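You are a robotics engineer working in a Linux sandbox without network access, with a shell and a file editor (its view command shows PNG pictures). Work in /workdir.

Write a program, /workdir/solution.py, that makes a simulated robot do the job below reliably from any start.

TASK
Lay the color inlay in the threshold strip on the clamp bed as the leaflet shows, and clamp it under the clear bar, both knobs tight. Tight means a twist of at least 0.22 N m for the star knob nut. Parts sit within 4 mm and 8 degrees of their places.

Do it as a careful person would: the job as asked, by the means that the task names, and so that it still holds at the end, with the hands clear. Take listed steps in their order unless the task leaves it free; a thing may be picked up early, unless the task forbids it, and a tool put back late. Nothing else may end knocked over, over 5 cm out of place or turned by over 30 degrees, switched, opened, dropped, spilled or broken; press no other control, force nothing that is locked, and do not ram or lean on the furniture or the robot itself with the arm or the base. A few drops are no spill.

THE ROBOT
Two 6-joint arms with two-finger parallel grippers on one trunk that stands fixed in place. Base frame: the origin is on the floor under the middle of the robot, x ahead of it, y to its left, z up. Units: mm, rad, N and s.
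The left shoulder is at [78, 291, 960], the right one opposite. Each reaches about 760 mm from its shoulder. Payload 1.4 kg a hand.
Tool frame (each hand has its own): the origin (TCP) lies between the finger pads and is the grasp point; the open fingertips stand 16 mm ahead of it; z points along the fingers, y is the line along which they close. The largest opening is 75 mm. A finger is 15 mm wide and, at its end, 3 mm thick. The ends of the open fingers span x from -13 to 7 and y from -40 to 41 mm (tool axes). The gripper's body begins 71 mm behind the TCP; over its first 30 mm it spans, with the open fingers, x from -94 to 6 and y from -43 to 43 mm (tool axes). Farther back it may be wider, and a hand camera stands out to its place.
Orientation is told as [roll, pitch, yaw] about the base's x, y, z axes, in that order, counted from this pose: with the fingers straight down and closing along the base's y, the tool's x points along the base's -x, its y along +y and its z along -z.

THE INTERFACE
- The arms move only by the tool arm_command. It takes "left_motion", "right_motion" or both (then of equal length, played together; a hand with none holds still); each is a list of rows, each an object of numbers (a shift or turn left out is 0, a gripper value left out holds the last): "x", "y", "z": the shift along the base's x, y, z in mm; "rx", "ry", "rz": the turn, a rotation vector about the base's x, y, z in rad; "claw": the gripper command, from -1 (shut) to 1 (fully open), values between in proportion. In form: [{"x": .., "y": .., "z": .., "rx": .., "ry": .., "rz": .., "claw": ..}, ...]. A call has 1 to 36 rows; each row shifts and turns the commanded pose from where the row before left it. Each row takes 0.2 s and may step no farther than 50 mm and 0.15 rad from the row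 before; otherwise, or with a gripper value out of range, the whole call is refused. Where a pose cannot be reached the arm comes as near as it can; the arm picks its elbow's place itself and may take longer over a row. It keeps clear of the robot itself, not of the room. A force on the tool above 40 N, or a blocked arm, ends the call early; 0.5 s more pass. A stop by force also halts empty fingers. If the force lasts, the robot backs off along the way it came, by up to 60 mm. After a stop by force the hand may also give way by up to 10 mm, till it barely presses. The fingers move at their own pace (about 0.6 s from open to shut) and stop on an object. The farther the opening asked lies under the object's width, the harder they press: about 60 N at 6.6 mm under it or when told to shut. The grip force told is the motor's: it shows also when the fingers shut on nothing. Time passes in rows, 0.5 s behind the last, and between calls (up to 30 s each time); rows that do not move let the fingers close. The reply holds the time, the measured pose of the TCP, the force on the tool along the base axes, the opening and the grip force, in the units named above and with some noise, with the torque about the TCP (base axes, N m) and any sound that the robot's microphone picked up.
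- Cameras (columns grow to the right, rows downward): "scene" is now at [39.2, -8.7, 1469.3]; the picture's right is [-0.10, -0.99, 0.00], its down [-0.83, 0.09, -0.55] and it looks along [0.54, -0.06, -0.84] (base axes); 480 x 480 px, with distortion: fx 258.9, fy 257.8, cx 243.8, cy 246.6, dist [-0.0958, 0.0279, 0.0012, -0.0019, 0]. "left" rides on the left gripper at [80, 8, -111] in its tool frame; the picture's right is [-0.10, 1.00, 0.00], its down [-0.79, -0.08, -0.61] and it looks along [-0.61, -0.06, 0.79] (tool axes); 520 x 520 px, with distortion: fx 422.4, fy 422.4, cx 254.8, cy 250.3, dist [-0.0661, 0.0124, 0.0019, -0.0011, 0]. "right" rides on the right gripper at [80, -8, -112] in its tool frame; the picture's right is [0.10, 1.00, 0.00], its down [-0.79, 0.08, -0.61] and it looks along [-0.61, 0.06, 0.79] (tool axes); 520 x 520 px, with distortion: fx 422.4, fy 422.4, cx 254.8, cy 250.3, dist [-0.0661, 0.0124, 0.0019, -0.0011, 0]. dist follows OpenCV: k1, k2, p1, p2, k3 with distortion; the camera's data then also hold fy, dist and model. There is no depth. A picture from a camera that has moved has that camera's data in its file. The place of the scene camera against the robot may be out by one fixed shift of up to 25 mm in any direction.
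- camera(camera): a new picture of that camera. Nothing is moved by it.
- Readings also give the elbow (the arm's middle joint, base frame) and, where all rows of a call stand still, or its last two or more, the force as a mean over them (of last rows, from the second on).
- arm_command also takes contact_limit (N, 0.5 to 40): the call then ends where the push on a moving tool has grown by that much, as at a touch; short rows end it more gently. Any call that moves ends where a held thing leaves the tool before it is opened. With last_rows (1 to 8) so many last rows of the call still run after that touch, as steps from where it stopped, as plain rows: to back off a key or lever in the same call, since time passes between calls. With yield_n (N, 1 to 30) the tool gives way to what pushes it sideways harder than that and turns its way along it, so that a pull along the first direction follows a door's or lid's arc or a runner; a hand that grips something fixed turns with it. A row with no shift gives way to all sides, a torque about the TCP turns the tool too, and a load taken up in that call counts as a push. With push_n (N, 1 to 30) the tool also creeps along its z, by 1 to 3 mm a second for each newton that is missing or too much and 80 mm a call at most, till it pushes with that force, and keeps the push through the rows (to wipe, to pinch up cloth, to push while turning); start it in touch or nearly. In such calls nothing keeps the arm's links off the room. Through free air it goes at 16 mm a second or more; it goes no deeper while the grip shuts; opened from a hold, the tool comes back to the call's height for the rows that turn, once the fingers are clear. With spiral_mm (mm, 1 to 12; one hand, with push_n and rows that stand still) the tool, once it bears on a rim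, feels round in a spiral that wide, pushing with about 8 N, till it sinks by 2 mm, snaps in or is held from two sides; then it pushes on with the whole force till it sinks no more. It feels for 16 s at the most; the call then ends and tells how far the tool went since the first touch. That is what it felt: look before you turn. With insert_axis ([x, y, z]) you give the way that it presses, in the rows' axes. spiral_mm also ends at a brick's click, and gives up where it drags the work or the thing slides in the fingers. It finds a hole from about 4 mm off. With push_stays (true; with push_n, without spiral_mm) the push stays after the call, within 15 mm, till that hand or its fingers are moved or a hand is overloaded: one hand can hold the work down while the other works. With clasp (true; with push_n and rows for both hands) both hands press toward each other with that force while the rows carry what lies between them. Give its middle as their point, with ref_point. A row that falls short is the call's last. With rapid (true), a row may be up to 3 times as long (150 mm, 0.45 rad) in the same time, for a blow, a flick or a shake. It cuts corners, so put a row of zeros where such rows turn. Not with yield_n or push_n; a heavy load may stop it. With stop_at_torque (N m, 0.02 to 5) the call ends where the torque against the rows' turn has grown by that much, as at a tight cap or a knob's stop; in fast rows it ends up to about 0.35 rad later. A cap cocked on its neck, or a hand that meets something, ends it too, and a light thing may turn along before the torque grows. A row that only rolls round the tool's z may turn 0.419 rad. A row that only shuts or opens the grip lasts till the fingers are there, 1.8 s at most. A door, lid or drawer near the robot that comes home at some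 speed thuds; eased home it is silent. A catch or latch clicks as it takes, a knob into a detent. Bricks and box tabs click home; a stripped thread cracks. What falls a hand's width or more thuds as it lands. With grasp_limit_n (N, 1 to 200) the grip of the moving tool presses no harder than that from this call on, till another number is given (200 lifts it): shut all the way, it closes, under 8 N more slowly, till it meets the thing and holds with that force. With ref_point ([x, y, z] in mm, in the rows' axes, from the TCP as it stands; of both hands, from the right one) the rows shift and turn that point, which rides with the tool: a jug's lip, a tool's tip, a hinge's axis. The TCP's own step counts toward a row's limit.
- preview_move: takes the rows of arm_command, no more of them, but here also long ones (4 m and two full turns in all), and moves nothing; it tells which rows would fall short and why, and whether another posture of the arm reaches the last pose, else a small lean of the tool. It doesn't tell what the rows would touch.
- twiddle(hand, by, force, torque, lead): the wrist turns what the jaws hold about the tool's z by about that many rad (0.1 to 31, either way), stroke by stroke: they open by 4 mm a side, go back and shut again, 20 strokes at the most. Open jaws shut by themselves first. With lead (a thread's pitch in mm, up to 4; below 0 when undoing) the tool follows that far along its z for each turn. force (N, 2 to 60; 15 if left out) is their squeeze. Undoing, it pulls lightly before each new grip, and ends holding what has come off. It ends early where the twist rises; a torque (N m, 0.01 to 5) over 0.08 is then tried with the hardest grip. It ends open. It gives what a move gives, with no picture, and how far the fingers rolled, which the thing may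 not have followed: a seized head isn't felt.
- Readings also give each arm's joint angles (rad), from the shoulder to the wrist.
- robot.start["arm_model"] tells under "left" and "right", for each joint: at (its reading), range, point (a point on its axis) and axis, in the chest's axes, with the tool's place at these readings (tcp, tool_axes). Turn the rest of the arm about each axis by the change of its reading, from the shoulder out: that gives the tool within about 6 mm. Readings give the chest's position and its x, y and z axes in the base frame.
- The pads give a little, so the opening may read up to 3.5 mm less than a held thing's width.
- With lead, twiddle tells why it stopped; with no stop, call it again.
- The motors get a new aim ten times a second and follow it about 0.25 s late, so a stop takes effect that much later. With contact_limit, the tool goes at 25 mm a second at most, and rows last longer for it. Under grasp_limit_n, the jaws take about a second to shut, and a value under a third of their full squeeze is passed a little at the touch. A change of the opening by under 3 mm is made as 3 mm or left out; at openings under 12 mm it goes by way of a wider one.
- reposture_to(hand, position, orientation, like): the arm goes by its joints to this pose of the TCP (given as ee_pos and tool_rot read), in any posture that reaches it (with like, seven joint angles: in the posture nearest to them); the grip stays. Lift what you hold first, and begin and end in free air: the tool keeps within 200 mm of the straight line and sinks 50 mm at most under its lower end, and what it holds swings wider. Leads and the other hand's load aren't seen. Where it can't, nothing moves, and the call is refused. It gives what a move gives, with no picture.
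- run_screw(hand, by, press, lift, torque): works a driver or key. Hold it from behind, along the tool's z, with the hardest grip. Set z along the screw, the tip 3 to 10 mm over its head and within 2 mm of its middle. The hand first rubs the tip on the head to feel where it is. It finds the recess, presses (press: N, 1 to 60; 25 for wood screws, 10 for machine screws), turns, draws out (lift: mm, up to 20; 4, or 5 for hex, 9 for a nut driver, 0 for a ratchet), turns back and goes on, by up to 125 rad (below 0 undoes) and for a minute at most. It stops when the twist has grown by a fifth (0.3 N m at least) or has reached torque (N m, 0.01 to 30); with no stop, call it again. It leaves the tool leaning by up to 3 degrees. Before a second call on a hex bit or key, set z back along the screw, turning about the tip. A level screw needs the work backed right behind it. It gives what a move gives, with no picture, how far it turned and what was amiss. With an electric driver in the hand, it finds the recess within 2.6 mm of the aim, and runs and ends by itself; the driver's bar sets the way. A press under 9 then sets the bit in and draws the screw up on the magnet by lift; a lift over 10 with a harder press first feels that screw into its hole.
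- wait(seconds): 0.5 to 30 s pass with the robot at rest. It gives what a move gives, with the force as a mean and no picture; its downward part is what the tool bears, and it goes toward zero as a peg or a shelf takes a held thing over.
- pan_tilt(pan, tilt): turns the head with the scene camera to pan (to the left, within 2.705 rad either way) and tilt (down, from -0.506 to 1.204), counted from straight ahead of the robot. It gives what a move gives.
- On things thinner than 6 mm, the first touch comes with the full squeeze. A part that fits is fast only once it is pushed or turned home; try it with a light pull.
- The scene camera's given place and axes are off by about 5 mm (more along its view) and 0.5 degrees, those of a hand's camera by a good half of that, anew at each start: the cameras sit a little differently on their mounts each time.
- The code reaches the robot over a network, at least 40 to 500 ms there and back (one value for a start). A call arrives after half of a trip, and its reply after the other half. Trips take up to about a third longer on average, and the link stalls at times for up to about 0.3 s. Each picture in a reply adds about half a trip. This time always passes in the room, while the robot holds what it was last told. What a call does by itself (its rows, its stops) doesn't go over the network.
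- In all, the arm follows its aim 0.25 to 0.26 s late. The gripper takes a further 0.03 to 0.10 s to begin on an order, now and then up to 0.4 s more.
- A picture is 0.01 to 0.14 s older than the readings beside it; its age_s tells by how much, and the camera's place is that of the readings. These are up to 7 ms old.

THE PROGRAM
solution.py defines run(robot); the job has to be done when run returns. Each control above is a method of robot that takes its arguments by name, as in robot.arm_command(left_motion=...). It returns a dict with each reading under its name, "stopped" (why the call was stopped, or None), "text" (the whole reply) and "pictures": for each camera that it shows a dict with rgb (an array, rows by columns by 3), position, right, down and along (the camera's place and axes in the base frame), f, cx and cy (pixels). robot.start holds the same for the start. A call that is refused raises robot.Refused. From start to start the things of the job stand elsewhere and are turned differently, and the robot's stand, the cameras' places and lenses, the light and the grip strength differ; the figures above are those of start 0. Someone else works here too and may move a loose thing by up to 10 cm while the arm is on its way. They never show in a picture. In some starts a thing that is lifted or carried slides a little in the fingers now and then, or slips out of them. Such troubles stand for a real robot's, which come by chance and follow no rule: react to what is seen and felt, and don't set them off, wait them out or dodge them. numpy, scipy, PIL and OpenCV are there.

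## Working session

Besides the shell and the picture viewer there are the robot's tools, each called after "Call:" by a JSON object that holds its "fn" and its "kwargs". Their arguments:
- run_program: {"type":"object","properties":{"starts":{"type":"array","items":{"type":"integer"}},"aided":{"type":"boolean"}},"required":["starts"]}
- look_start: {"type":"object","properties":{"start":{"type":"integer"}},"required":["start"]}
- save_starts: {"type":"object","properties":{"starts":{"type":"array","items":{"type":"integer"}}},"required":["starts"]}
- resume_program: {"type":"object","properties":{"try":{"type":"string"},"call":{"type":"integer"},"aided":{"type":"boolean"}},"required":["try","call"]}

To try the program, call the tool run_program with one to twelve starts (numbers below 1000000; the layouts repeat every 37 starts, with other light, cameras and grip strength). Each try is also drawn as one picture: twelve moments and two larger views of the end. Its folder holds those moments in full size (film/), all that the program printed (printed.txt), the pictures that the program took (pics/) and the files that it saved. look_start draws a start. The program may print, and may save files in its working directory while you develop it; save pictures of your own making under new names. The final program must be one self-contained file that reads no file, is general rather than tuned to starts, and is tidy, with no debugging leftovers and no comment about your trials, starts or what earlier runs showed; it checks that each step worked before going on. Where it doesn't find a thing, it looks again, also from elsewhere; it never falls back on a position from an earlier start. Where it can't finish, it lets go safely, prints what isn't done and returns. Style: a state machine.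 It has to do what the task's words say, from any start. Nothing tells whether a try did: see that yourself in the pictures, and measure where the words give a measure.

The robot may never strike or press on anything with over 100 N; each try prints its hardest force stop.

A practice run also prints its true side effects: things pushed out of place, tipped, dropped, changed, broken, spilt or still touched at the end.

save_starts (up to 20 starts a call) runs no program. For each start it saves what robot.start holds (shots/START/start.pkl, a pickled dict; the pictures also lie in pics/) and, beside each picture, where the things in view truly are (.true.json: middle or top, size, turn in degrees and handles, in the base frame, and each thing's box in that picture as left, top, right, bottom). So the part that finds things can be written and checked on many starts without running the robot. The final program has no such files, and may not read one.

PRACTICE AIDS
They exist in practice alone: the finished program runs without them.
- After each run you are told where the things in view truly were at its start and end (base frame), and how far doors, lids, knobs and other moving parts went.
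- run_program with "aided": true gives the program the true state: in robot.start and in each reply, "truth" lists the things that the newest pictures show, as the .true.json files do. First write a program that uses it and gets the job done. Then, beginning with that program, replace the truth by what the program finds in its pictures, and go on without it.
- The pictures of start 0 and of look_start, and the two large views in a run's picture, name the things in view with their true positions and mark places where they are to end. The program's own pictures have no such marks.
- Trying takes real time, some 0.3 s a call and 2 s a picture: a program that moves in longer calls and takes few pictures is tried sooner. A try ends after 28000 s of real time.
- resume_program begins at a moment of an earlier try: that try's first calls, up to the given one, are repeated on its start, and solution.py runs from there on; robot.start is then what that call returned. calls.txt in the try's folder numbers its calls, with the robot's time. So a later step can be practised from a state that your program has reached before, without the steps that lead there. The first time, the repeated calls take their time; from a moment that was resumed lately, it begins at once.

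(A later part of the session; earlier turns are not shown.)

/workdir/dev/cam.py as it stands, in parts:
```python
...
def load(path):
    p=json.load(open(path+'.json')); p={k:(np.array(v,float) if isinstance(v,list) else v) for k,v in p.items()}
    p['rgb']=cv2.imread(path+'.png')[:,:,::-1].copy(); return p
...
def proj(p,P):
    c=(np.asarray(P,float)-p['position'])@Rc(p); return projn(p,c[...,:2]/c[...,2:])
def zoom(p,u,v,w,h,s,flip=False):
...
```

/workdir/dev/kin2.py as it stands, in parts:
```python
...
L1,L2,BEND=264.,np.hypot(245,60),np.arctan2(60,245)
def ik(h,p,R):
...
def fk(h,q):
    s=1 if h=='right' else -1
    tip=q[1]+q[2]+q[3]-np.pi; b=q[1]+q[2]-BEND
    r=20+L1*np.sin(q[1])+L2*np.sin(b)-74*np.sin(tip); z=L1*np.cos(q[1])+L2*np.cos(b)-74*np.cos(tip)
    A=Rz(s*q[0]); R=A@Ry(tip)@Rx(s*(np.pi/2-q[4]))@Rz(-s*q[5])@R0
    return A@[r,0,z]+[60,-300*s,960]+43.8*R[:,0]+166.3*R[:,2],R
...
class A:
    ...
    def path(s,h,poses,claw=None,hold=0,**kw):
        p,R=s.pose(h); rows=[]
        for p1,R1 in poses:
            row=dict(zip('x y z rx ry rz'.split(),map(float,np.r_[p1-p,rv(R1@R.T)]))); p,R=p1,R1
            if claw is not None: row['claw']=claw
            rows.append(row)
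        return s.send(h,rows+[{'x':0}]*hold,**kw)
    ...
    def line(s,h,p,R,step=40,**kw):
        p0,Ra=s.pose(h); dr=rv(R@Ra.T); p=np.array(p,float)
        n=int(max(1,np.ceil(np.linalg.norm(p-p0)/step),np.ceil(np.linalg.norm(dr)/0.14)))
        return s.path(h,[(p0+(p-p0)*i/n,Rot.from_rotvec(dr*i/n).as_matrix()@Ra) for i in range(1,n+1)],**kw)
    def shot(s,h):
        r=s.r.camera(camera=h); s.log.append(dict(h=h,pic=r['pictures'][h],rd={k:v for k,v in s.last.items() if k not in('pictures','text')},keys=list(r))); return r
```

```bash
mkdir -p /workdir/src; cd /workdir; cat > src/10_geom.py <<'EOF'
# ----------------------------------------------------------------- geometry

UP = np.array([0.0, 0.0, 1.0])
FINGERS_DOWN = np.diag([-1.0, 1.0, -1.0])


def rot_x(a):
    c, s = math.cos(a), math.sin(a)
    return np.array([[1, 0, 0], [0, c, -s], [0, s, c]])


def rot_y(a):
    c, s = math.cos(a), math.sin(a)
    return np.array([[c, 0, s], [0, 1, 0], [-s, 0, c]])


def rot_z(a):
    c, s = math.cos(a), math.sin(a)
    return np.array([[c, -s, 0], [s, c, 0], [0, 0, 1]])


def rot_exp(v):
    return cv2.Rodrigues(np.array(v, float))[0]


def rot_log(R):
    w = np.array([R[2, 1] - R[1, 2], R[0, 2] - R[2, 0], R[1, 0] - R[0, 1]]) / 2
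    s, c = np.linalg.norm(w), (np.trace(R) - 1) / 2
    if c < -0.95:
        return Rotation.from_matrix(R).as_rotvec()
    return w * (math.atan2(s, c) / s) if s > 1e-9 else w


def unit(v):
    v = np.asarray(v, float)
    return v / (np.linalg.norm(v, axis=-1, keepdims=True) + 1e-12)


def wrap(a, period=2 * math.pi):
    return (a + period / 2) % period - period / 2


def pose(p=(0, 0, 0), R=None):
    T = np.eye(4)
    T[:3, 3] = p
    if R is not None:
        T[:3, :3] = R
    return T


def inverse(T):
    return pose(-T[:3, :3].T @ T[:3, 3], T[:3, :3].T)


def apply(T, points):
    return np.asarray(points, float) @ T[:3, :3].T + T[:3, 3]


def shifted(T, d):
    return pose(T[:3, 3] + d, T[:3, :3])


def nudged(T, x):
    """T shifted by x[:3] and turned by x[3:] about its own origin, in the parent's axes."""
    return pose(T[:3, 3] + x[:3], rot_exp(x[3:]) @ T[:3, :3])


def offset(T, origin):
    """The x for which nudged(origin, x) is T."""
    return np.r_[T[:3, 3] - origin[:3, 3], rot_log(T[:3, :3] @ origin[:3, :3].T)]


def distance(A, B):
    x = offset(A, B)
    return np.linalg.norm(x[:3]), np.linalg.norm(x[3:])


def heading(T):
    return math.atan2(T[1, 0], T[0, 0])


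def tilt(T):
    return math.acos(np.clip(T[2, 2], -1, 1))


def attitude(yaw, lean=0.0, roll=0.0):
    """Hand turned by yaw, leaning about its closing axis, which roll takes out of level."""
    return rot_z(yaw) @ rot_x(roll) @ rot_y(lean) @ FINGERS_DOWN


class Solid:
    """A convex body with points sampled along its edges."""

    def __init__(self, corners, spacing=2.0, fillet=0.0):
        hull = ConvexHull(corners)
        self.corners = hull.points[hull.vertices]
        self.fillet = fillet
        planes = []
        for e in hull.equations:
            if not any(e[:3] @ p[:3] > 0.99999 for p in planes):
                planes.append(e)
        self.planes = np.array(planes)
        on = abs(self.corners @ self.planes[:, :3].T + self.planes[:, 3]) < 0.02
        rows = []
        for i, j in itertools.combinations(range(len(self.corners)), 2):
            faces = np.nonzero(on[i] & on[j])[0]
            if len(faces) == 2:
                a, d = self.corners[i], self.corners[j] - self.corners[i]
                count = max(1, int(np.linalg.norm(d) / spacing))
                normals = self.planes[faces, :3].ravel()
                rows += [np.r_[a + d * k / (count + 1), unit(d), normals] for k in range(1, count + 1)]
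        self.points, self.tangents, self.face_a, self.face_b = np.split(np.array(rows), 4, axis=1)

    def hides(self, eye, points, margin=0.0):
        """Whether the sight lines from eye to the points pass through the body (its own frame)."""
        grown = self.planes[:, 3] - self.fillet - margin
        start = self.planes[:, :3] @ eye + grown
        rate = (points - eye) @ self.planes[:, :3].T
        t = -start / np.where(abs(rate) < 1e-9, 1e-9, rate)
        enter = np.where(rate < 0, t, 0).max(axis=1)
        leave = np.where(rate >= 0, t, 1).min(axis=1)
        return enter < leave


def prism(outline, low, high):
    return [(x, y, z) for x, y in outline for z in (low, high)]


def box(length, width, low, high):
    return prism([(i * length / 2, j * width / 2) for i in (-1, 1) for j in (-1, 1)], low, high)


def lathe(profile, centre=(0, 0), sides=16):
    turns = np.arange(sides) * 2 * math.pi / sides
    return [(centre[0] + r * math.cos(a), centre[1] + r * math.sin(a), z) for r, z in profile for a in turns]


EOF
cat > src/00_head.py <<'EOF'
"""Lays the colour inlay in the threshold strip and clamps it under the clear bar."""

import itertools
import math

import cv2
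import numpy as np
from scipy.optimize import least_squares
from scipy.spatial import ConvexHull
from scipy.spatial.transform import Rotation

EOF
cat > src/30_view.py <<'EOF'
# ----------------------------------------------------------------- pictures


class View:
    """One picture, with the pose of its camera and the pixels that the hand leaves free."""

    def __init__(self, picture, T=None):
        self.image = picture["rgb"].astype(np.float32)
        self.size = self.image.shape[1::-1]
        self.focal = np.array([picture["f"], picture.get("fy", picture["f"])], float)
        self.centre = np.array([picture["cx"], picture["cy"]], float)
        self.dist = np.array(picture.get("dist", np.zeros(5)), float)
        u, _, vt = np.linalg.svd(np.array([picture["right"], picture["down"], picture["along"]], float).T)
        self.told = pose(picture["position"], u @ vt)
        self.T = self.told if T is None else T
        self.free = np.ones(self.image.shape[:2], np.uint8)

    def pixels(self, local):
        """Pixels of points in the camera's frame; those out of sight land far outside."""
        depth = np.maximum(local[..., 2], 1e-3)
        x, y = np.clip(local[..., 0] / depth, -1.6, 1.6), np.clip(local[..., 1] / depth, -1.6, 1.6)
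        k1, k2, p1, p2, k3 = self.dist
        r2 = x * x + y * y
        k = 1 + r2 * (k1 + r2 * (k2 + r2 * k3))
        bent = [x * k + 2 * p1 * x * y + p2 * (r2 + 2 * x * x), y * k + p1 * (r2 + 2 * y * y) + 2 * p2 * x * y]
        return np.stack(bent, axis=-1) * self.focal + self.centre

    def project(self, points):
        return self.pixels(apply(inverse(self.T), points))

    def rays(self, pixels):
        """Sight lines in the camera's frame, scaled to a depth of one."""
        K = np.array([[self.focal[0], 0, self.centre[0]], [0, self.focal[1], self.centre[1]], [0, 0, 1]])
        flat = cv2.undistortPoints(np.array(pixels, float).reshape(-1, 1, 2), K, self.dist).reshape(-1, 2)
        return np.c_[flat, np.ones(len(flat))]

    def on_level(self, pixels, z):
        d = self.rays(pixels) @ self.T[:3, :3].T
        return self.T[:3, 3] + d * ((z - self.T[2, 3]) / np.minimum(d[:, 2], -1e-3))[:, None]

    def is_free(self, pixels, border=4):
        u, v = np.moveaxis(np.rint(pixels).astype(int), -1, 0)
        inside = (u >= border) & (v >= border) & (u < self.size[0] - border) & (v < self.size[1] - border)
        return inside & (self.free[v * inside, u * inside] > 0)

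    def sample(self, pixels, image=None):
        grid = np.asarray(pixels, np.float32)
        image = self.image if image is None else image
        return cv2.remap(image, grid[..., 0], grid[..., 1], cv2.INTER_LINEAR, borderMode=cv2.BORDER_REPLICATE)


def edge_points(solid, eye, creases=False):
    """The outline of a solid as seen from eye: points, tangents, outward directions, crease flags."""
    sight = unit(solid.points - eye)
    a, b = -(solid.face_a * sight).sum(1), -(solid.face_b * sight).sum(1)
    crease = np.minimum(a, b) > 0.15
    keep = ((a > 0) != (b > 0)) | (crease & creases)
    out = unit(np.cross(solid.tangents, sight))
    out *= np.where((out * (solid.face_a + solid.face_b)).sum(1) < 0, -1, 1)[:, None]
    points = solid.points + solid.fillet * out
    return points[keep], solid.tangents[keep], out[keep], crease[keep]


def find_edges(view, T, points, tangents, out, reach, likeness=None, gap=2.5):
    """Searches across each model edge point for the picture's edge.

    Returns the points that were in sight, the lines found (in the camera's frame, scaled so that
    line . point / depth is a distance in pixels) and the strength of each edge.
    """
    M = inverse(view.T) @ T
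    at = view.pixels(apply(M, points))
    along = unit(view.pixels(apply(M, points + 0.2 * tangents)) - at)
    across = along[:, ::-1] * [1, -1]
    across *= np.where((across * (view.pixels(apply(M, points + 0.2 * out)) - at)).sum(1) < 0, -1, 1)[:, None]
    seen = view.is_free(at) & (apply(M, points)[:, 2] > 20)
    if not seen.any():
        return np.zeros((0, 3)), np.zeros((0, 3)), np.zeros(0)
    points, at, along, across = points[seen], at[seen], along[seen], across[seen]
    pad = int(2 * gap)
    steps = np.arange(-int(2 * reach) - pad, int(2 * reach) + pad + 1) / 2
    grid = at[:, None] + steps[:, None] * across[:, None]
    profile = sum(view.sample(grid + k * along[:, None]) for k in (-1.5, -0.5, 0.5, 1.5)) / 4
    n = len(steps)
    slope = np.linalg.norm(profile[:, pad + 2:n - pad + 2] - profile[:, pad - 2:n - pad - 2], axis=2)
    score = np.minimum(slope, 40 + 0.15 * slope) * view.is_free(grid[:, pad:-pad], 2)
    if likeness is not None:
        score = score * likeness(profile[:, :-2 * pad], profile[:, 2 * pad:])
    score[:, 1:-1] *= (slope[:, 1:-1] >= slope[:, :-2]) & (slope[:, 1:-1] >= slope[:, 2:])
    steps = steps[pad:-pad]
    best = 1 + np.argmax((score * np.exp(-0.5 * (steps / reach) ** 2))[:, 1:-1], axis=1)
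    rows = np.arange(len(best))
    before, peak, after = (slope[rows, best + k] for k in (-1, 0, 1))
    fine = np.clip(0.25 * (before - after) / np.minimum(before - 2 * peak + after, -1e-6), -0.25, 0.25)
    found = at + (steps[best] + fine)[:, None] * across
    lines = np.cross(view.rays(found), view.rays(found + along))
    lines *= view.focal[0] / np.linalg.norm(lines[:, :2], axis=1, keepdims=True)
    return points, lines, score[rows, best]


def edge_errors(M, points, lines):
    """Pixel distances of model points from their lines, and the derivatives by nudged(M, x)."""
    arm = points @ M[:3, :3].T
    local = arm + M[:3, 3]
    errors = (lines * local).sum(1) / local[:, 2]
    slope = (lines - errors[:, None] * UP) / local[:, 2:]
    return errors, np.c_[slope, np.cross(arm, slope)]


EOF
cat > dev/lib.py <<'EOF'
import glob,pickle,json,sys,time
for _f in sorted(glob.glob('/workdir/src/*.py')): exec(compile(open(_f).read(),_f,'exec'))
np.set_printoptions(precision=2,suppress=True,linewidth=170)
def loadpic(path):
    p=json.load(open(path+'.json')); p['rgb']=cv2.imread(path+'.png')[:,:,::-1].copy(); return p
def canvas(view,s=1): return cv2.resize(view.image[:,:,::-1].clip(0,255).astype(np.uint8),None,fx=s,fy=s,interpolation=cv2.INTER_CUBIC)
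def dots(im,px,s=1,col=(0,255,0),r=0):
    for u,v in px:
        if abs(u)<2000 and abs(v)<2000: cv2.circle(im,(int(round((u+.5)*s-.5)),int(round((v+.5)*s-.5))),r,col,-1)
def tile(ims,n,path='/tmp/m.png'):
    ims=list(ims)
    while len(ims)%n: ims.append(np.zeros_like(ims[0]))
    cv2.imwrite(path,np.vstack([np.hstack(ims[i:i+n]) for i in range(0,len(ims),n)]))
EOF
cat > dev/fingerfit.py <<'EOF'
exec(open('/workdir/dev/lib.py').read())
def mount0(h):
    s=1 if h=='right' else -1
    return pose([80,-8*s,-111.8],Rotation.from_matrix(np.array([[0.098*s,0.995,0],[-0.787,0.077*s,-0.612],[-0.609,0.060*s,0.791]]).T).as_matrix())
# polylines of the finger at +y, y from the inner face: outer tip,kink,base ; inner tip, base ; tip end
V0=np.array([[4.5,1.8,13],[5.3,6,-14],[7,22,-58],[-6.5,0,12],[-35,0,-55],[3,0.5,14.5],[2,2,14.5]],float)
SEG=[(0,1,12,1),(1,2,12,1),(3,4,12,-1),(5,6,2,0)]
def model(V,w,side):
    P=[];D=[];O=[]
    for a,b,n,o in SEG:
        for t in np.linspace(0.15,0.85,n) if o else (0.4,0.6):
            P.append(V[a]+(V[b]-V[a])*t); D.append(unit(V[b]-V[a])); O.append([0,o,0] if o else [0,0,1])
    f=np.array([1,side,1.]); return (np.array(P)+[0,w/2,0])*f,np.array(D)*f,np.array(O)*f
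data=[]
for s in range(20):
    st=pickle.load(open(f'/workdir/shots/{s}/start.pkl','rb'))
    for h in('left','right'): data.append(((s,h),h,75.,st['pictures'][h]))
for s in (3,4):
    L=pickle.load(open(f'/workdir/runs/006_start{s}/log.pkl','rb'))
    for i in [5,9,13,23,24,25,26,27,32,36,40,50,51,52,53,54]: h=L[i]['h']; data.append(((s,h),h,L[i]['rd'][h+'_grip_width'],L[i]['pic']))
keys=sorted({d[0] for d in data}); X=np.zeros((len(keys),6)); V=V0.copy()
dark=lambda i,o: np.clip((o.sum(-1)-i.sum(-1))/150,0,1)*(i.max(-1)<110)
for reach in (16,10,6,4,3,3):
    M=[]
    for k,h,w,p in data:
        v=View(p,nudged(mount0(h),X[keys.index(k)]))
        for side in (-1,1):
            P,D,O=model(V,w,side); 
            pts,l,sc=find_edges(v,np.eye(4),P,D,O,reach,dark)
            idx=np.array([np.argmin(np.linalg.norm(P-q,axis=1)) for q in pts]); g=sc>15
            if w<20: g&=(idx<24)|(idx>35)
            M.append((keys.index(k),h,w,side,idx[g],l[g]))
    def f(x):
        Vv=x[:21].reshape(7,3); Xx=x[21:].reshape(-1,6); r=[]; Ms=[inverse(nudged(mount0(k[1]),xx)) for k,xx in zip(keys,Xx)]; c={}
        for k,h,w,side,idx,l in M:
            if (w,side) not in c: c[w,side]=model(Vv,w,side)[0]
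            q=apply(Ms[k],c[w,side][idx]); r.append((l*q).sum(1)/q[:,2]/0.4)
        return np.r_[np.concatenate(r),(Vv-V0).ravel()/4,(Xx/[1.8,1.8,1.8,.004,.004,.004]).ravel()]
    x=np.r_[V.ravel(),X.ravel()]
    for it in range(3):
        r=f(x); J=np.array([(f(x+1e-4*e)-r)/1e-4 for e in np.eye(len(x))]).T
        w=1/(1+(r/reach)**2); w[-len(x):]=1
        x=x-np.linalg.solve(J.T@(J*w[:,None]),J.T@(w*r))
    V=x[:21].reshape(7,3); X=x[21:].reshape(-1,6)
    print(reach,np.median(abs(r))*.4,len(r))
print(V); print(X.mean(0),X[:,:3].std(0),np.degrees(X[:,3:].std(0)))
for k in [(3,'left'),(3,'right'),(4,'left'),(4,'right')]: print(k,X[keys.index(k)])
ims=[]
for k,h,w,p in [data[i] for i in (0,1,45,46,47,53)]:
    v=View(p,nudged(mount0(h),X[keys.index(k)])); im=canvas(v,1)
    for side in(-1,1): dots(im,v.project(model(V,w,side)[0]),1,r=1)
    ims.append(im[170:420])
tile(ims,3)
EOF
time python3 dev/fingerfit.py
```

```text
16 0.23724417420817678 4801
10 0.17342376786870586 5250
6 0.11841159601437523 5390
4 0.12787893395044123 5153
3 0.09274057302338475 5100
3 0.08748575416486189 5068
[[  6.14   2.65  14.09]
 [  6.39   7.23 -12.72]
 [  6.69  24.43 -54.48]
 [ -7.91  -0.58  11.31]
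 [-53.75   2.31 -39.5 ]
 [  3.74   0.99  14.79]
 [  2.49   2.33  14.69]]
[ 0.08 -0.29 -0.11 -0.   -0.   -0.  ] [2.24 1.76 2.31] [0.2  0.16 0.13]
(3, 'left') [ 2.35 -1.74 -2.3  -0.   -0.   -0.  ]
(3, 'right') [ 1.87  1.67 -0.25  0.01  0.    0.  ]
(4, 'left') [ 0.41  0.48 -1.81 -0.   -0.01 -0.01]
(4, 'right') [ 4.66  2.85 -5.97 -0.    0.   -0.  ]
real	0m47.145s
user	0m48.494s
sys	0m0.308s
```

View /tmp/m.png

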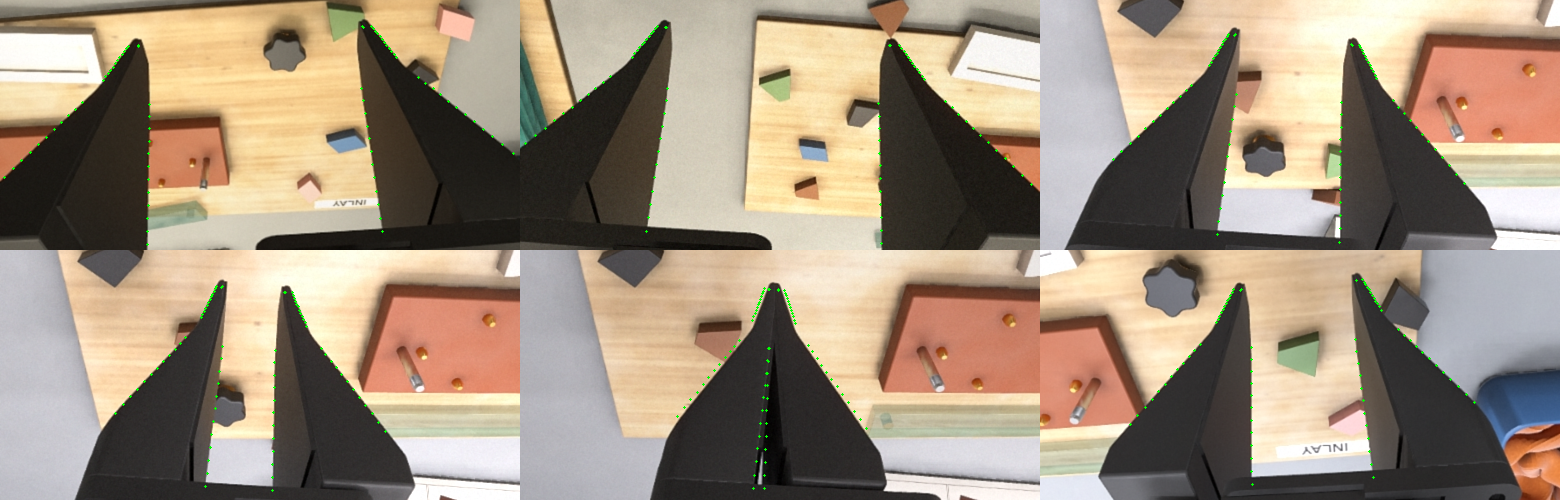

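```bash
cd /workdir; sed -i 's/^V0=.*/V0=np.array([[6.1,2.6,14],[6.4,7.2,-12.7],[6.7,24.4,-54.5],[-7.9,-0.5,11.3],[-45,0,-40],[5,0.3,16],[5,2,16]],float)/; s/\[5,9,13,23,24,25,26,27,32,36,40,50,51,52,53,54\]/[5,9,13,23,24,25,26,32,36,40,50,51,52,53]/; s/for reach in (16,10,6,4,3,3)/for reach in (16,10,5,3)/; s/(0,1,45,46,47,53)/(0,1,44,45,46,53)/' dev/fingerfit.py; python3 dev/fingerfit.py
```

```text
16 0.23564768319697996 5057
10 0.10902499196352873 5013
5 0.0810407860196339 4984
3 0.07185398674046599 4929
[[  5.64   3.22  13.17]
 [  5.84   7.55 -11.96]
 [  6.13  24.87 -53.99]
 [ -7.49  -0.52  12.38]
 [-51.3    2.24 -35.8 ]
 [  4.22   0.21  16.97]
 [  4.92   2.03  18.02]]
[ 0.04 -0.29 -0.04 -0.   -0.   -0.  ] [2.26 1.75 2.31] [0.18 0.16 0.11]
(3, 'left') [ 2.31 -1.52 -2.26  0.   -0.   -0.  ]
(3, 'right') [ 1.89  1.43 -0.23  0.01  0.    0.  ]
(4, 'left') [ 0.35  0.8  -1.76  0.   -0.   -0.01]
(4, 'right') [ 4.65  2.64 -5.93 -0.    0.   -0.  ]
```

```bash
cd /workdir; cat > dev/bedfit.py <<'EOF'
exec(open('/workdir/dev/lib.py').read())
sys.path.insert(0,'/workdir/dev'); import kin2
def mount0(h):
    s=1 if h=='right' else -1
    return pose([80,-8*s,-111.8],Rotation.from_matrix(np.array([[0.098*s,0.995,0],[-0.787,0.077*s,-0.612],[-0.609,0.060*s,0.791]]).T).as_matrix())
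V=np.array([[5.64,3.22,13.17],[5.84,7.55,-11.96],[6.13,24.87,-53.99],[-7.49,-0.52,12.38],[-51.3,2.24,-35.8],[4.22,0.21,16.97],[4.92,2.03,18.02]])
MX={(3,'left'):[2.31,-1.52,-2.26,0,0,0],(3,'right'):[1.89,1.43,-0.23,0,0,0],(4,'left'):[.35,.8,-1.76,0,0,0],(4,'right'):[4.65,2.64,-5.93,0,0,0]}
def mask(v,mount,w):
    m=np.zeros_like(v.free)
    for side in(-1,1):
        P=(np.r_[V[[5,6,0,1,2]],[[6,32,-70],[-60,2,-60]],V[[4,3]]]+[0,w/2,0])*[1,side,1]
        cv2.fillPoly(m,[np.int32(v.pixels(apply(inverse(mount),P)))],1)
    m[375:]=1; v.free=1-cv2.dilate(m,np.ones((13,13),np.uint8))
def redness(c): return np.log((c[...,0]+4)/(c[...,1]+4))
def sig(x): return 1/(1+np.exp(-np.clip(x,-30,30)))
G=dict(h=18.,r=1.5,pu=96.,pv=33.,pe=137.,su=152.,pr=4.,pt=2.,p1=4.,p2=8.,sr=4.,st=61.,sc=3.,L=344.,W=96.)
def solids(g):
    r=g['r']; S=[Solid(box(g['L']-2*r,g['W']-2*r,r,g['h']-r),4,r)]
    for c in [(i*g['pu'],j*g['pv']) for i in(-1,1) for j in(-1,1)]+[(g['pe'],0),(-g['pe'],0)]:
        S.append(Solid(lathe([(g['pr'],g['h']),(g['pr'],g['h']+g['p1']),(g['pt'],g['h']+g['p2'])],c),1.5))
    for i in(-1,1): S.append(Solid(lathe([(g['sr'],g['h']),(g['sr'],g['st']-1.5),(g['sc'],g['st'])],(i*g['su'],0)),2))
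    return S
def track(v,Tb,S,reaches,th):
    T0=v.T.copy()
    for reach in reaches:
        eye=apply(inverse(Tb),v.T[:3,3]); Ms=[]
        for k,s in enumerate(S if reach<5 else S[:1]):
            P,D,O,_=edge_points(s,eye)
            g=np.ones(len(P),bool)
            for j,o in enumerate(S):
                if j!=k: g&=~o.hides(eye,P+0.3*UP*(j==0),0.0 if j==0 else 1.5)
            like=(lambda i,o: sig((redness(i)-th)*15)*sig((redness(i)-redness(o)-0.12)*20)) if k==0 else None
            pts,l,sc=find_edges(v,Tb,P[g],D[g],O[g],reach,like)
            g=sc>8; Ms.append((k,pts[g],l[g]))
        P=np.vstack([m[1] for m in Ms]); l=np.vstack([m[2] for m in Ms])
        for it in range(6):
            # camera pose as unknown: move the world about the camera
            M=inverse(v.T)@Tb; e,J=edge_errors(M,P,l)
            Rw=v.T[:3,:3]; d=Tb[:3,3]-v.T[:3,3]
            Jw=np.c_[J[:,:3]@Rw.T,J[:,3:]@Rw.T]; Jc=-np.c_[Jw[:,:3],Jw[:,3:]+np.cross(d,Jw[:,:3])]
            w=1/(1+(e/max(.5,reach/4))**2)/max(1,reach/2)**2
            Pr=np.diag(1/np.array([15,15,15,.08,.08,.08])**2); H=Jc.T@(Jc*w[:,None])
            v.T=nudged(v.T,-np.linalg.solve(H+Pr,Jc.T@(w*e)+Pr@offset(v.T,T0)))
    return Ms,e,H
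if __name__=='__main__':
  out=[];ims=[]
  S=solids(G)
  for s,bp in ((3,(517,-20)),(4,(417,-70))):
    L=pickle.load(open(f'/workdir/runs/006_start{s}/log.pkl','rb')); Tb=pose([*bp,752],rot_z(-np.pi/2))
    for i in list(range(1,23))+list(range(28,50)):
        h=L[i]['h']; v=View(L[i]['pic']); mt=nudged(mount0(h),np.array(MX[s,h])); mask(v,mt,75)
        tool=v.told@inverse(mount0(h)); v.T=tool@mt
        Ms,e,H=track(v,Tb,S,(45,30,20,10,5,3,2,2),0.4)
        tt=v.T@inverse(mt); x=offset(tt,tool); q0=kin2.ik(h,tool[:3,3],tool[:3,:3])[0]; q1=kin2.ik(h,tt[:3,3],tt[:3,:3])[0]
        sd=np.sqrt(np.diag(np.linalg.inv(H+1e-6*np.eye(6))))
        if s==3: print(s,i,len(e),'%.2f'%np.median(abs(e)),x[:3],np.degrees(x[3:]),'dq',np.degrees(q1-q0),'sd %.1f'%sd[:3].max())
        out.append(dict(s=s,h=h,i=i,tool=tool,T=v.T,H=H,Ms=Ms,Tb=Tb,mt=mt))
        if s==3 and i in(3,4,7,13,20,21):
            im=canvas(v,1)
            eye=apply(inverse(Tb),v.T[:3,3])
            for so in S: dots(im,v.project(apply(Tb,edge_points(so,eye)[0])),1)
            ims.append(im[:380][::-1,::-1])
  tile(ims,3); pickle.dump(out,open('/tmp/bed.pkl','wb'))
EOF
time python3 dev/bedfit.py
```

```text
3 1 376 0.17 [ 1.35 -5.88 -0.13] [ 1.71  0.46 -2.04] dq [-1.28  0.05  0.36 -0.54 -1.74  0.9 ] sd 0.4
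3 2 404 0.17 [-0.95 -4.79 -1.44] [ 1.71  0.69 -1.23] dq [-1.17 -0.15  0.86 -0.75 -1.69  0.76] sd 0.3
3 3 431 0.20 [-0.98 -3.7  -1.92] [ 1.53  0.36 -1.72] dq [-1.01 -0.72  1.89 -1.44 -1.51  0.9 ] sd 0.4
3 4 290 0.15 [-2.8  -4.22 -5.07] [ 1.48  0.21 -1.25] dq [-0.95 -0.77  2.53 -2.18 -1.27  0.78] sd 0.6
3 5 322 0.17 [-3.26 -2.35 -3.08] [ 1.62  0.68 -0.66] dq [-0.91 -0.37  1.28 -0.86 -1.64  0.67] sd 0.8
3 6 328 0.21 [-4.02 -4.9  -1.35] [ 1.43  0.94 -0.62] dq [-1.19 -0.64  1.19 -0.19 -1.7   0.46] sd 0.5
3 7 217 0.20 [-1.73 -5.29 -4.83] [ 1.95  0.5  -0.77] dq [-1.36 -0.56  2.19 -1.96 -2.05  0.24] sd 0.9
3 8 214 0.17 [-2.67 -3.48 -3.99] [ 1.65  0.32 -1.66] dq [-0.9  -3.11  6.88 -4.1  -1.61  0.83] sd 1.1
3 9 203 0.18 [ 0.6  -4.43  0.63] [ 1.95  1.96 -1.29] dq [-1.26  0.91 -0.95  1.33 -2.38  0.25] sd 2.0
3 10 230 0.21 [-2.95 -5.16 -5.17] [ 2.16  0.99 -0.61] dq [-1.28 -0.93  2.59 -2.   -2.43  0.11] sd 1.1
3 11 181 0.18 [-0.7  -3.    0.43] [ 2.39  0.8  -0.98] dq [-1.22 -0.06  0.62 -0.29 -2.45  0.5 ] sd 1.4
3 12 214 0.20 [-2.88 -4.45 -5.59] [ 2.19  0.95 -1.2 ] dq [-1.06 -1.08  2.81 -2.03 -2.3   0.43] sd 0.8
3 13 190 0.23 [ 1.55 -5.82  1.34] [ 2.46 -0.27 -2.05] dq [-1.35 -1.83  4.35 -3.06 -2.52  0.42] sd 1.4
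3 14 254 0.17 [-0.7  -5.26 -0.02] [ 2.06  1.32 -1.4 ] dq [-1.43 -0.17  0.88 -0.12 -2.32  0.44] sd 1.1
3 15 224 0.16 [-2.94 -4.78 -4.27] [ 1.82  0.5  -1.44] dq [-1.08 -1.36  3.37 -2.28 -1.74  0.74] sd 1.1
3 16 205 0.26 [-1.83 -4.88 -5.23] [ 1.61  0.39 -2.11] dq [-1.05 -1.9   4.66 -2.85 -1.56  1.18] sd 0.8
3 17 260 0.14 [-0.24 -3.56 -0.82] [ 1.4   1.43 -1.73] dq [-1.03  0.31  0.07  0.4  -1.72  0.82] sd 1.0
3 18 362 0.23 [-2.49 -4.36 -3.68] [ 1.39  1.01 -0.8 ] dq [-1.11 -0.15  1.15 -0.71 -1.58  0.64] sd 0.5
3 19 417 0.25 [-2.23 -3.45 -0.72] [ 1.84  0.41 -0.89] dq [-1.25 -0.21  1.05 -0.83 -1.84  0.56] sd 0.6
3 20 277 0.13 [-1.55 -4.84 -1.97] [ 1.68  0.09 -1.75] dq [-1.25 -0.74  1.86 -1.55 -1.56  0.84] sd 0.5
3 21 194 0.14 [-0.53 -6.25 -7.99] [ 1.65  0.31 -1.29] dq [-1.06 -0.18  1.76 -2.03 -1.42  0.65] sd 1.4
3 22 268 0.18 [ 0.27 -1.28 -3.23] [ 1.12  1.31 -1.52] dq [-0.6   0.81 -0.72  0.34 -1.33  1.21] sd 0.4
3 28 253 0.12 [-0.44  6.42 -8.97] [ 2.86  3.25 -0.08] dq [-0.23  3.36 -4.3   5.11  1.35 -0.67] sd 0.7
3 29 248 0.19 [-0.01  8.66 -7.82] [ 2.67  2.42 -0.13] dq [-0.56  2.68 -3.26  3.99  0.91 -0.89] sd 1.0
3 30 296 0.12 [-1.08  6.23 -5.36] [ 2.69  2.99 -0.3 ] dq [-0.15  3.88 -5.93  5.95  1.31 -0.62] sd 0.4
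3 31 238 0.16 [-1.18  8.59 -6.14] [ 2.59  2.34 -0.06] dq [-0.38  2.79 -3.51  3.97  1.32 -0.65] sd 0.6
3 32 256 0.17 [ -0.04  10.   -12.04] [2.94 1.81 0.25] dq [-0.57  2.26 -0.95  1.61  1.24 -1.  ] sd 0.9
3 33 213 0.24 [-6.88 11.5  -5.38] [1.99 2.84 0.68] dq [-0.74  1.63 -1.75  3.33  1.37 -0.07] sd 0.7
3 34 207 0.12 [-3.2   9.93 -4.7 ] [2.4 2.9 0.2] dq [-0.54  3.54 -5.31  5.32  1.25 -0.36] sd 1.4
3 35 213 0.32 [-1.52  6.44 -9.92] [3.13 2.71 0.81] dq [ 0.06  2.72 -3.06  3.96  2.14  0.24] sd 1.1
3 36 210 0.13 [-5.48 11.23 -6.55] [2.48 3.47 0.64] dq [-0.65  4.11 -6.57  6.49  1.43 -0.04] sd 1.3
3 37 215 0.26 [-1.36  3.5  -9.72] [ 1.39  3.47 -0.53] dq [-0.18  4.19 -5.84  5.65  0.75 -0.79] sd 1.2
3 38 182 0.30 [-1.08  8.43 -8.69] [ 1.24  3.32 -0.29] dq [-0.89  3.41 -4.39  4.58  0.18 -1.19] sd 1.2
3 39 199 0.20 [-4.03 11.84 -8.8 ] [2.4  3.37 0.45] dq [-0.74  4.17 -6.54  6.34  1.31 -0.24] sd 0.9
3 40 142 0.13 [-6.86  8.54 -3.2 ] [ 1.73  1.48 -1.59] dq [-0.28 -0.41  1.21  0.82  0.47 -2.  ] sd 1.0
3 41 174 0.28 [-1.66  6.06 -4.95] [2.93 2.94 0.01] dq [-0.08  3.69 -5.49  5.65  1.35 -0.26] sd 1.0
3 42 194 0.27 [-0.36 10.26 -7.73] [ 2.77  1.62 -0.26] dq [-0.52  1.79 -1.01  1.59  1.5  -1.13] sd 1.0
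3 43 223 0.20 [ 1.28 12.29 -5.83] [ 2.95  1.49 -0.56] dq [-0.75  1.63 -1.26  1.92  1.28 -1.64] sd 0.9
3 44 237 0.22 [-5.75 10.01 -5.23] [2.26 2.43 0.51] dq [-0.48  1.38 -1.19  2.74  1.58  0.02] sd 1.2
3 45 243 0.22 [-0.61  9.39 -9.97] [3.   1.6  0.24] dq [-0.34  2.11 -1.13  1.78  1.68 -0.7 ] sd 0.8
3 46 297 0.55 [-3.17  7.   -3.85] [ 2.03  2.75 -0.72] dq [-0.2   3.41 -5.31  5.34  1.37 -1.05] sd 0.7
3 47 193 0.19 [-1.24 11.42 -3.  ] [2.7  2.32 0.27] dq [-0.71  3.29 -4.89  4.87  1.17 -0.44] sd 1.3
3 48 189 0.31 [ 1.13 11.6  -6.47] [ 2.46  1.05 -0.39] dq [-0.84  0.84  0.26  0.79  1.01 -1.52] sd 2.0
3 49 174 0.21 [ 1.05  6.17 -3.65] [ 3.56  1.81 -0.32] dq [-0.06  3.1  -4.11  4.29  2.06 -0.48] sd 1.1
real	0m3.845s
user	0m3.950s
sys	0m0.056s
```

View /tmp/m.png

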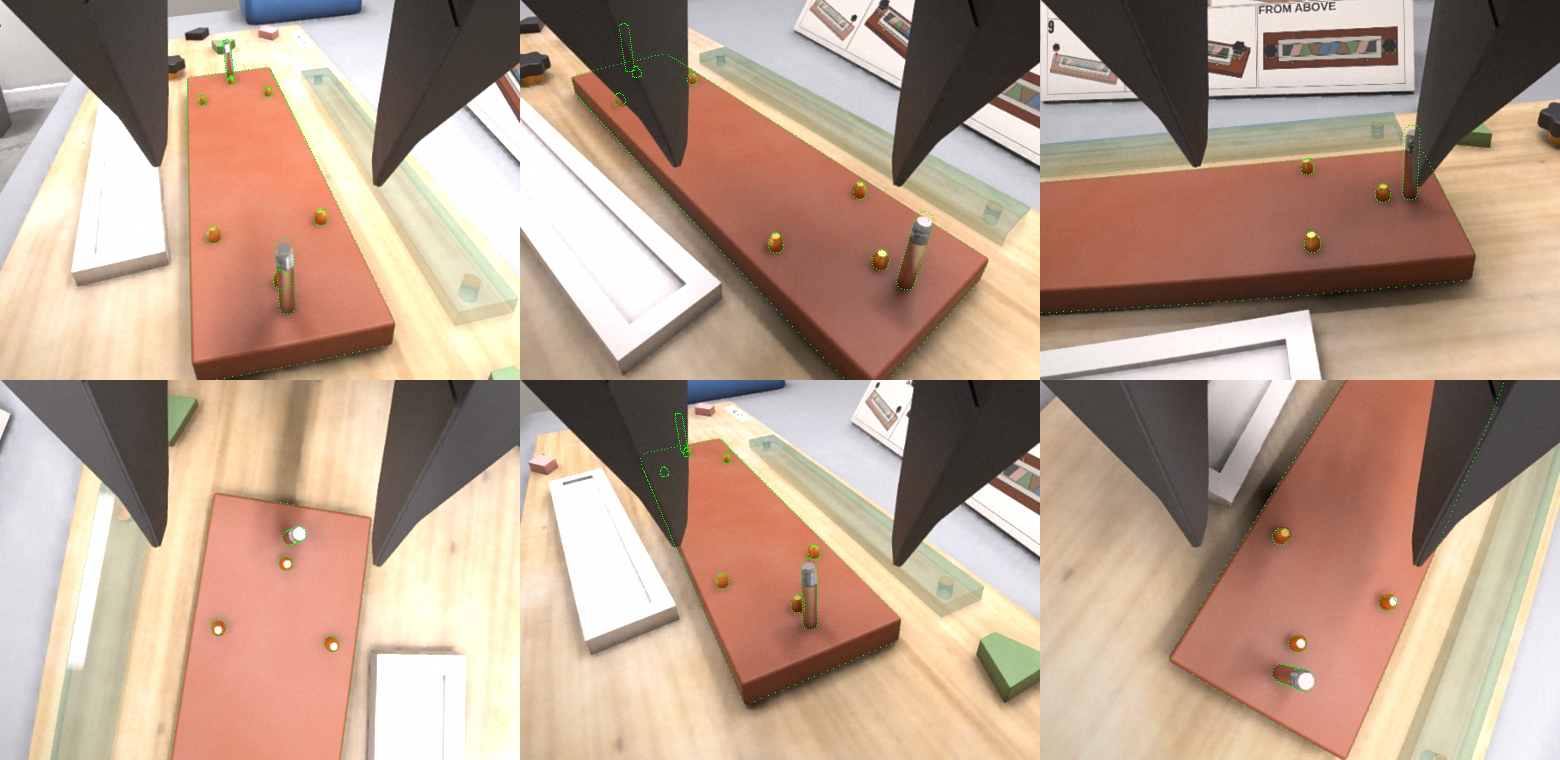

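```bash
cd /workdir; cat > dev/bedgeo.py <<'EOF'
__name__='x'
exec(open('/workdir/dev/bedfit.py').read())
D=pickle.load(open('/tmp/bed.pkl','rb')); Ls={s:pickle.load(open(f'/workdir/runs/006_start{s}/log.pkl','rb')) for s in(3,4)}
for d in D:
    v=View(Ls[d['s']][d['i']]['pic'],d['T']); mask(v,d['mt'],75); d['v']=v
def cost(g,keep=False):
    S=solids(g); E=[]
    for d in (D if keep else D[::2]):
        d['v'].T=d['T'].copy(); Ms,e,H=track(d['v'],d['Tb'],S,(3,2),0.4); E.append(e)
        if keep: d['T']=d['v'].T.copy(); d['H']=H; d['Ms']=Ms
    e=np.concatenate(E); return np.mean(np.log(1+(e/.3)**2))
G['st']=59
for rnd in range(2):
  for k,st in dict(st=1,h=.5,r=.5,su=.5,pu=.5,pv=.4,pe=.4,pr=.25,pt=.3,p1=1,p2=.5,sr=.25,sc=.4,W=.3).items():
    c=[cost({**G,k:G[k]+j*st}) for j in(-1,0,1)]
    den=c[0]-2*c[1]+c[2]; dx=np.clip(.5*(c[0]-c[2])/den,-1.5,1.5) if den>0 else (1 if c[2]<c[0] else -1)
    G[k]=round(float(G[k]+dx*st),2)
  print(cost(G,True),G)
for d in D: del d['v']
pickle.dump(D,open('/tmp/bed2.pkl','wb'))
EOF
time python3 dev/bedgeo.py
```

```text
0.5915332144704643 {'h': 17.89, 'r': 1.76, 'pu': 95.5, 'pv': 32.4, 'pe': 137.03, 'su': 152.61, 'pr': 3.92, 'pt': 2.0, 'p1': 4.8, 'p2': 7.94, 'sr': 3.96, 'st': 58.67, 'sc': 2.96, 'L': 344.0, 'W': 95.55}
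0.5074184730477802 {'h': 17.97, 'r': 1.7, 'pu': 95.41, 'pv': 32.54, 'pe': 136.91, 'su': 152.33, 'pr': 3.91, 'pt': 1.89, 'p1': 4.99, 'p2': 7.93, 'sr': 3.95, 'st': 58.44, 'sc': 3.06, 'L': 344.0, 'W': 95.59}
real	0m53.825s
user	0m53.676s
sys	0m0.300s
```

```bash
cd /workdir; cat > dev/armfit.py <<'EOF'
exec(open('/workdir/dev/lib.py').read())
sys.path.insert(0,'/workdir/dev'); import kin2
from kin2 import L1,L2,BEND
D=pickle.load(open('/tmp/bed2.pkl','rb'))
def torques(h,q):
    s=1 if h=='right' else -1
    tip=q[1]+q[2]+q[3]-np.pi; b=q[1]+q[2]-BEND
    r2=0; r4=L1*np.sin(q[1]); r5=r4+L2*np.sin(b); rw=r5-74*np.sin(tip)
    Ra=rot_y(tip)@rot_x(s*(np.pi/2-q[4])); R=Ra@rot_z(-s*q[5])@FINGERS_DOWN
    g=R@np.array([20,0,60.]); rg=rw+g[0]
    m=[(1.4,r4/2),(1.2,(r4+r5)/2),(.5,(r5+rw)/2),(.9,rg)]
    t2=sum(a*(r-r2) for a,r in m); t4=sum(a*(r-r4) for a,r in m[1:]); t5=sum(a*(r-r5) for a,r in m[2:])
    G=np.cross(g,[0,0,-.9])
    return np.array([0,t2,t4,t5,G@(-s*Ra[:,0]),G@(s*R[:,2])])/102
for s in(3,4):
  for h in('right','left'):
    d=[x for x in D if x['s']==s and x['h']==h]
    Q=[kin2.ik(h,x['tool'][:3,3],x['tool'][:3,:3])[0] for x in d]; TQ=np.array([torques(h,q) for q in Q])
    prev=[Q[0]]+Q[:-1]; SG=np.sign(np.array(Q)-np.array(prev))
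    W=[np.linalg.cholesky(np.linalg.inv(np.linalg.inv(x['H']+1e-4*np.eye(6))*1+np.diag([.3,.3,.3,.002,.002,.002])**2)).T for x in d]
    def pred(p,i):
        q=Q[i]+p[:6]+p[6:12]*TQ[i]+p[12:18]*SG[i]+p[30:36]*np.tanh(TQ[i]/.05)
        a,R=kin2.fk(h,q); T=nudged(pose(a,R)@d[i]['mt'],np.zeros(6))@pose(p[24:27],rot_exp(p[27:30]))
        B=pose([60,0,900]); return nudged(B,p[18:24])@inverse(B)@T
    base=np.r_[[.03]*6,[1e-7]*12,[1e-3]*3,[1e-7]*3,[.5]*3,[.003]*3,[1e-7]*6]
    for name,ch in [('offs',{}),('+sag',{6:.003,7:.003,8:.005,9:.02,10:.02,11:.02}),('+lash',{i:.005 for i in range(12,18)}),('+glash',{i:.005 for i in range(30,36)}),('+base',{18:2,19:2,20:2,21:.005,22:.005,23:.005})]:
        for k,v in ch.items(): base[k]=v
        f=lambda z: np.r_[np.concatenate([W[i]@offset(pred(z*base,i),d[i]['T']) for i in range(len(d))]),z]
        r=least_squares(f,np.zeros(36),loss='soft_l1',diff_step=None); p=r.x*base
        E=np.array([offset(pred(p,i)@inverse(d[i]['mt']),d[i]['T']@inverse(d[i]['mt'])) for i in range(len(d))])
        print(s,h,name,'cost %.0f'%r.cost,'med',np.median(abs(E[:,:3]),0),np.degrees(np.median(abs(E[:,3:]),0)))
    print('   off',np.degrees(p[:6]),'sag',np.degrees(p[6:12]),'lash',np.degrees(p[12:18]),'gl',np.degrees(p[30:36]),'base',p[18:21],np.degrees(p[21:24]))
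print(TQ.min(0),TQ.max(0))
EOF
time python3 dev/armfit.py
```

```text
3 right offs cost 94 med [0.55 0.5  0.72] [0.09 0.18 0.06]
3 right +sag cost 85 med [0.49 0.39 0.6 ] [0.12 0.18 0.06]
3 right +lash cost 77 med [0.49 0.4  0.67] [0.13 0.2  0.1 ]
3 right +glash cost 76 med [0.49 0.35 0.69] [0.13 0.19 0.11]
3 right +base cost 52 med [0.2  0.21 0.22] [0.06 0.07 0.09]
   off [-0.77  0.45  0.18 -0.27 -2.42  0.99] sag [-0.    0.02 -0.   -0.06  0.35  0.01] lash [-0.09  0.01  0.03 -0.01 -0.05 -0.02] gl [0.   0.01 0.01 0.05 0.02 0.05] base [-0.18 -3.76 -4.55] [-0.33 -0.76 -0.04]
3 left offs cost 223 med [1.48 1.03 1.09] [0.24 0.31 0.17]
3 left +sag cost 187 med [0.95 1.4  0.36] [0.19 0.37 0.19]
3 left +lash cost 176 med [1.09 1.5  0.37] [0.17 0.33 0.19]
3 left +glash cost 167 med [0.58 1.24 0.35] [0.13 0.33 0.21]
3 left +base cost 135 med [0.38 0.82 0.28] [0.14 0.15 0.18]
   off [-0.12  1.96 -0.73  3.59  1.25 -0.27] sag [-0.   -0.05 -0.1   1.17 -0.26 -0.07] lash [-0.09 -0.03 -0.03  0.04 -0.12  0.04] gl [ 0.    0.04 -0.02 -0.31  0.06 -0.09] base [ 6.58  1.6  -1.41] [-0.03 -0.06 -0.28]
4 right offs cost 288 med [1.53 0.92 2.25] [0.23 0.25 0.12]
4 right +sag cost 151 med [0.56 0.8  0.31] [0.15 0.42 0.1 ]
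4 right +lash cost 145 med [0.7  0.84 0.25] [0.14 0.33 0.07]
4 right +glash cost 143 med [0.93 0.81 0.27] [0.14 0.4  0.06]
4 right +base cost 73 med [0.15 0.49 0.35] [0.06 0.15 0.05]
   off [ 0.43 -0.74  0.4  -3.48  1.33 -1.9 ] sag [-0.    0.08  0.02  0.49  1.07 -0.01] lash [-0.1  -0.01  0.    0.01 -0.02 -0.03] gl [ 0.   -0.02  0.01  0.03 -0.11  0.08] base [-10.7    2.26  -2.22] [ 0.02 -0.58 -0.28]
4 left offs cost 253 med [1.84 0.73 0.85] [0.2  0.37 0.1 ]
4 left +sag cost 174 med [0.6  1.05 0.45] [0.34 0.27 0.07]
4 left +lash cost 163 med [0.51 1.21 0.31] [0.36 0.29 0.1 ]
4 left +glash cost 162 med [0.54 1.07 0.29] [0.35 0.25 0.1 ]
4 left +base cost 48 med [0.24 0.32 0.14] [0.06 0.08 0.05]
   off [ 0.03 -0.09 -1.04 -3.42 -0.99 -1.16] sag [-0.    0.06  0.24  0.34  0.96  0.01] lash [-0.07 -0.03  0.02  0.04  0.03 -0.06] gl [-0.   -0.   -0.02  0.02  0.01  0.01] base [-11.97   1.19  -2.82] [-0.06 -0.67  0.32]
[ 0.    6.03  4.6  -0.21 -0.32 -0.05] [ 0.   12.14  4.92  0.46  0.3   0.05]
real	0m15.755s
user	0m15.847s
sys	0m0.052s
```

```bash
cd /workdir
cat > /tmp/t.py <<'EOF'
__name__='x'
exec(open('/workdir/dev/bedfit.py').read())
D=pickle.load(open('/tmp/bed2.pkl','rb')); Ls={s:pickle.load(open(f'/workdir/runs/006_start{s}/log.pkl','rb')) for s in(3,4)}
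for d in D:
    v=View(Ls[d['s']][d['i']]['pic'],d['T']); mask(v,d['mt'],75); d['v']=v
def rect(v,T,z,u0,u1,w,s=8,gain=True):
    X,Y=np.meshgrid(np.arange(u0,u1,1/s),np.arange(w,-w,-1/s)); im=v.sample(v.project(apply(T,np.stack([X,Y,X*0+z],-1))))
    im=(255*(im/255)**2.5).clip(0,255).astype(np.uint8)[:,:,::-1].copy()
    for x in range(-170,171,2):
        if u0<x<u1: cv2.line(im,(int((x-u0)*s),0),(int((x-u0)*s),8 if x%10 else 14),(255,0,0))
        if u0<x<u1 and x%10==0: cv2.putText(im,str(x),(int((x-u0)*s)-12,26),0,.4,(255,0,0))
    for y in range(-40,41,2):
        cv2.line(im,(0,int((w-y)*s)),(8 if y%10 else 14,int((w-y)*s)),(255,0,0))
    return im
def fit(v,T,S,reaches):
    T0=T.copy()
    for reach in reaches:
        P,Dd,O,c=edge_points(S,apply(inverse(T),v.T[:3,3])); pts,l,sc=find_edges(v,T,P,Dd,O,reach); g=sc>6
        for it in range(5):
            e,J=edge_errors(inverse(v.T)@T,pts[g],l[g]); Rw=v.T[:3,:3]; J=np.c_[J[:,:3]@Rw.T,J[:,3:]@Rw.T]
            w=1/(1+(e/max(.5,reach/4))**2); Pr=np.diag(1/np.array([3,3,.3,.002,.002,.03])**2)
            T=nudged(T,-np.linalg.solve(J.T@(J*w[:,None])+Pr,J.T@(w*e)+Pr@offset(T,T0)))
    return T,e
S=Solid(box(264,56,0,13),3); B=Solid(box(336,34,0,12),3); ims=[]
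for i in (4,5,20,12):
    d=[x for x in D if x['s']==3 and x['i']==i][0]; v=d['v']
    T,e=fit(v,pose([412,17,752],rot_z(np.radians(-84))),S,(10,5,3,2)); print(T[:3,3],np.degrees(heading(T)),np.median(abs(e)))
    ims.append(rect(v,T,13,92,140,32))
for i in (3,4,8,17):
    d=[x for x in D if x['s']==3 and x['i']==i][0]; v=d['v']
    T,e=fit(v,pose([617,-20,752],rot_z(np.radians(-90))),B,(5,3,2)); print(T[:3,3],np.degrees(heading(T)),np.median(abs(e)))
    ims.append(rect(v,T,12,128,176,32))
tile(ims,4)
EOF
python3 /tmp/t.py
```

```text
[411.21  15.46 751.71] -83.95510565630224 0.17065381278673636
[409.74  15.38 751.62] -83.27324993969708 0.6322864216566357
[412.41  15.16 751.18] -83.90978549815527 0.24430709854975305
[410.65  19.06 751.87] -83.89037469751385 0.09467888921285703
[615.93 -20.88 751.54] -89.96228357020375 0.47113150888471794
[615.49 -19.68 751.45] -90.19590947990748 0.30672031328924193
[615.32 -19.08 751.73] -90.12374051143107 0.41023550109988705
[615.38 -19.98 751.65] -90.14660979852103 0.5934766823031562
```

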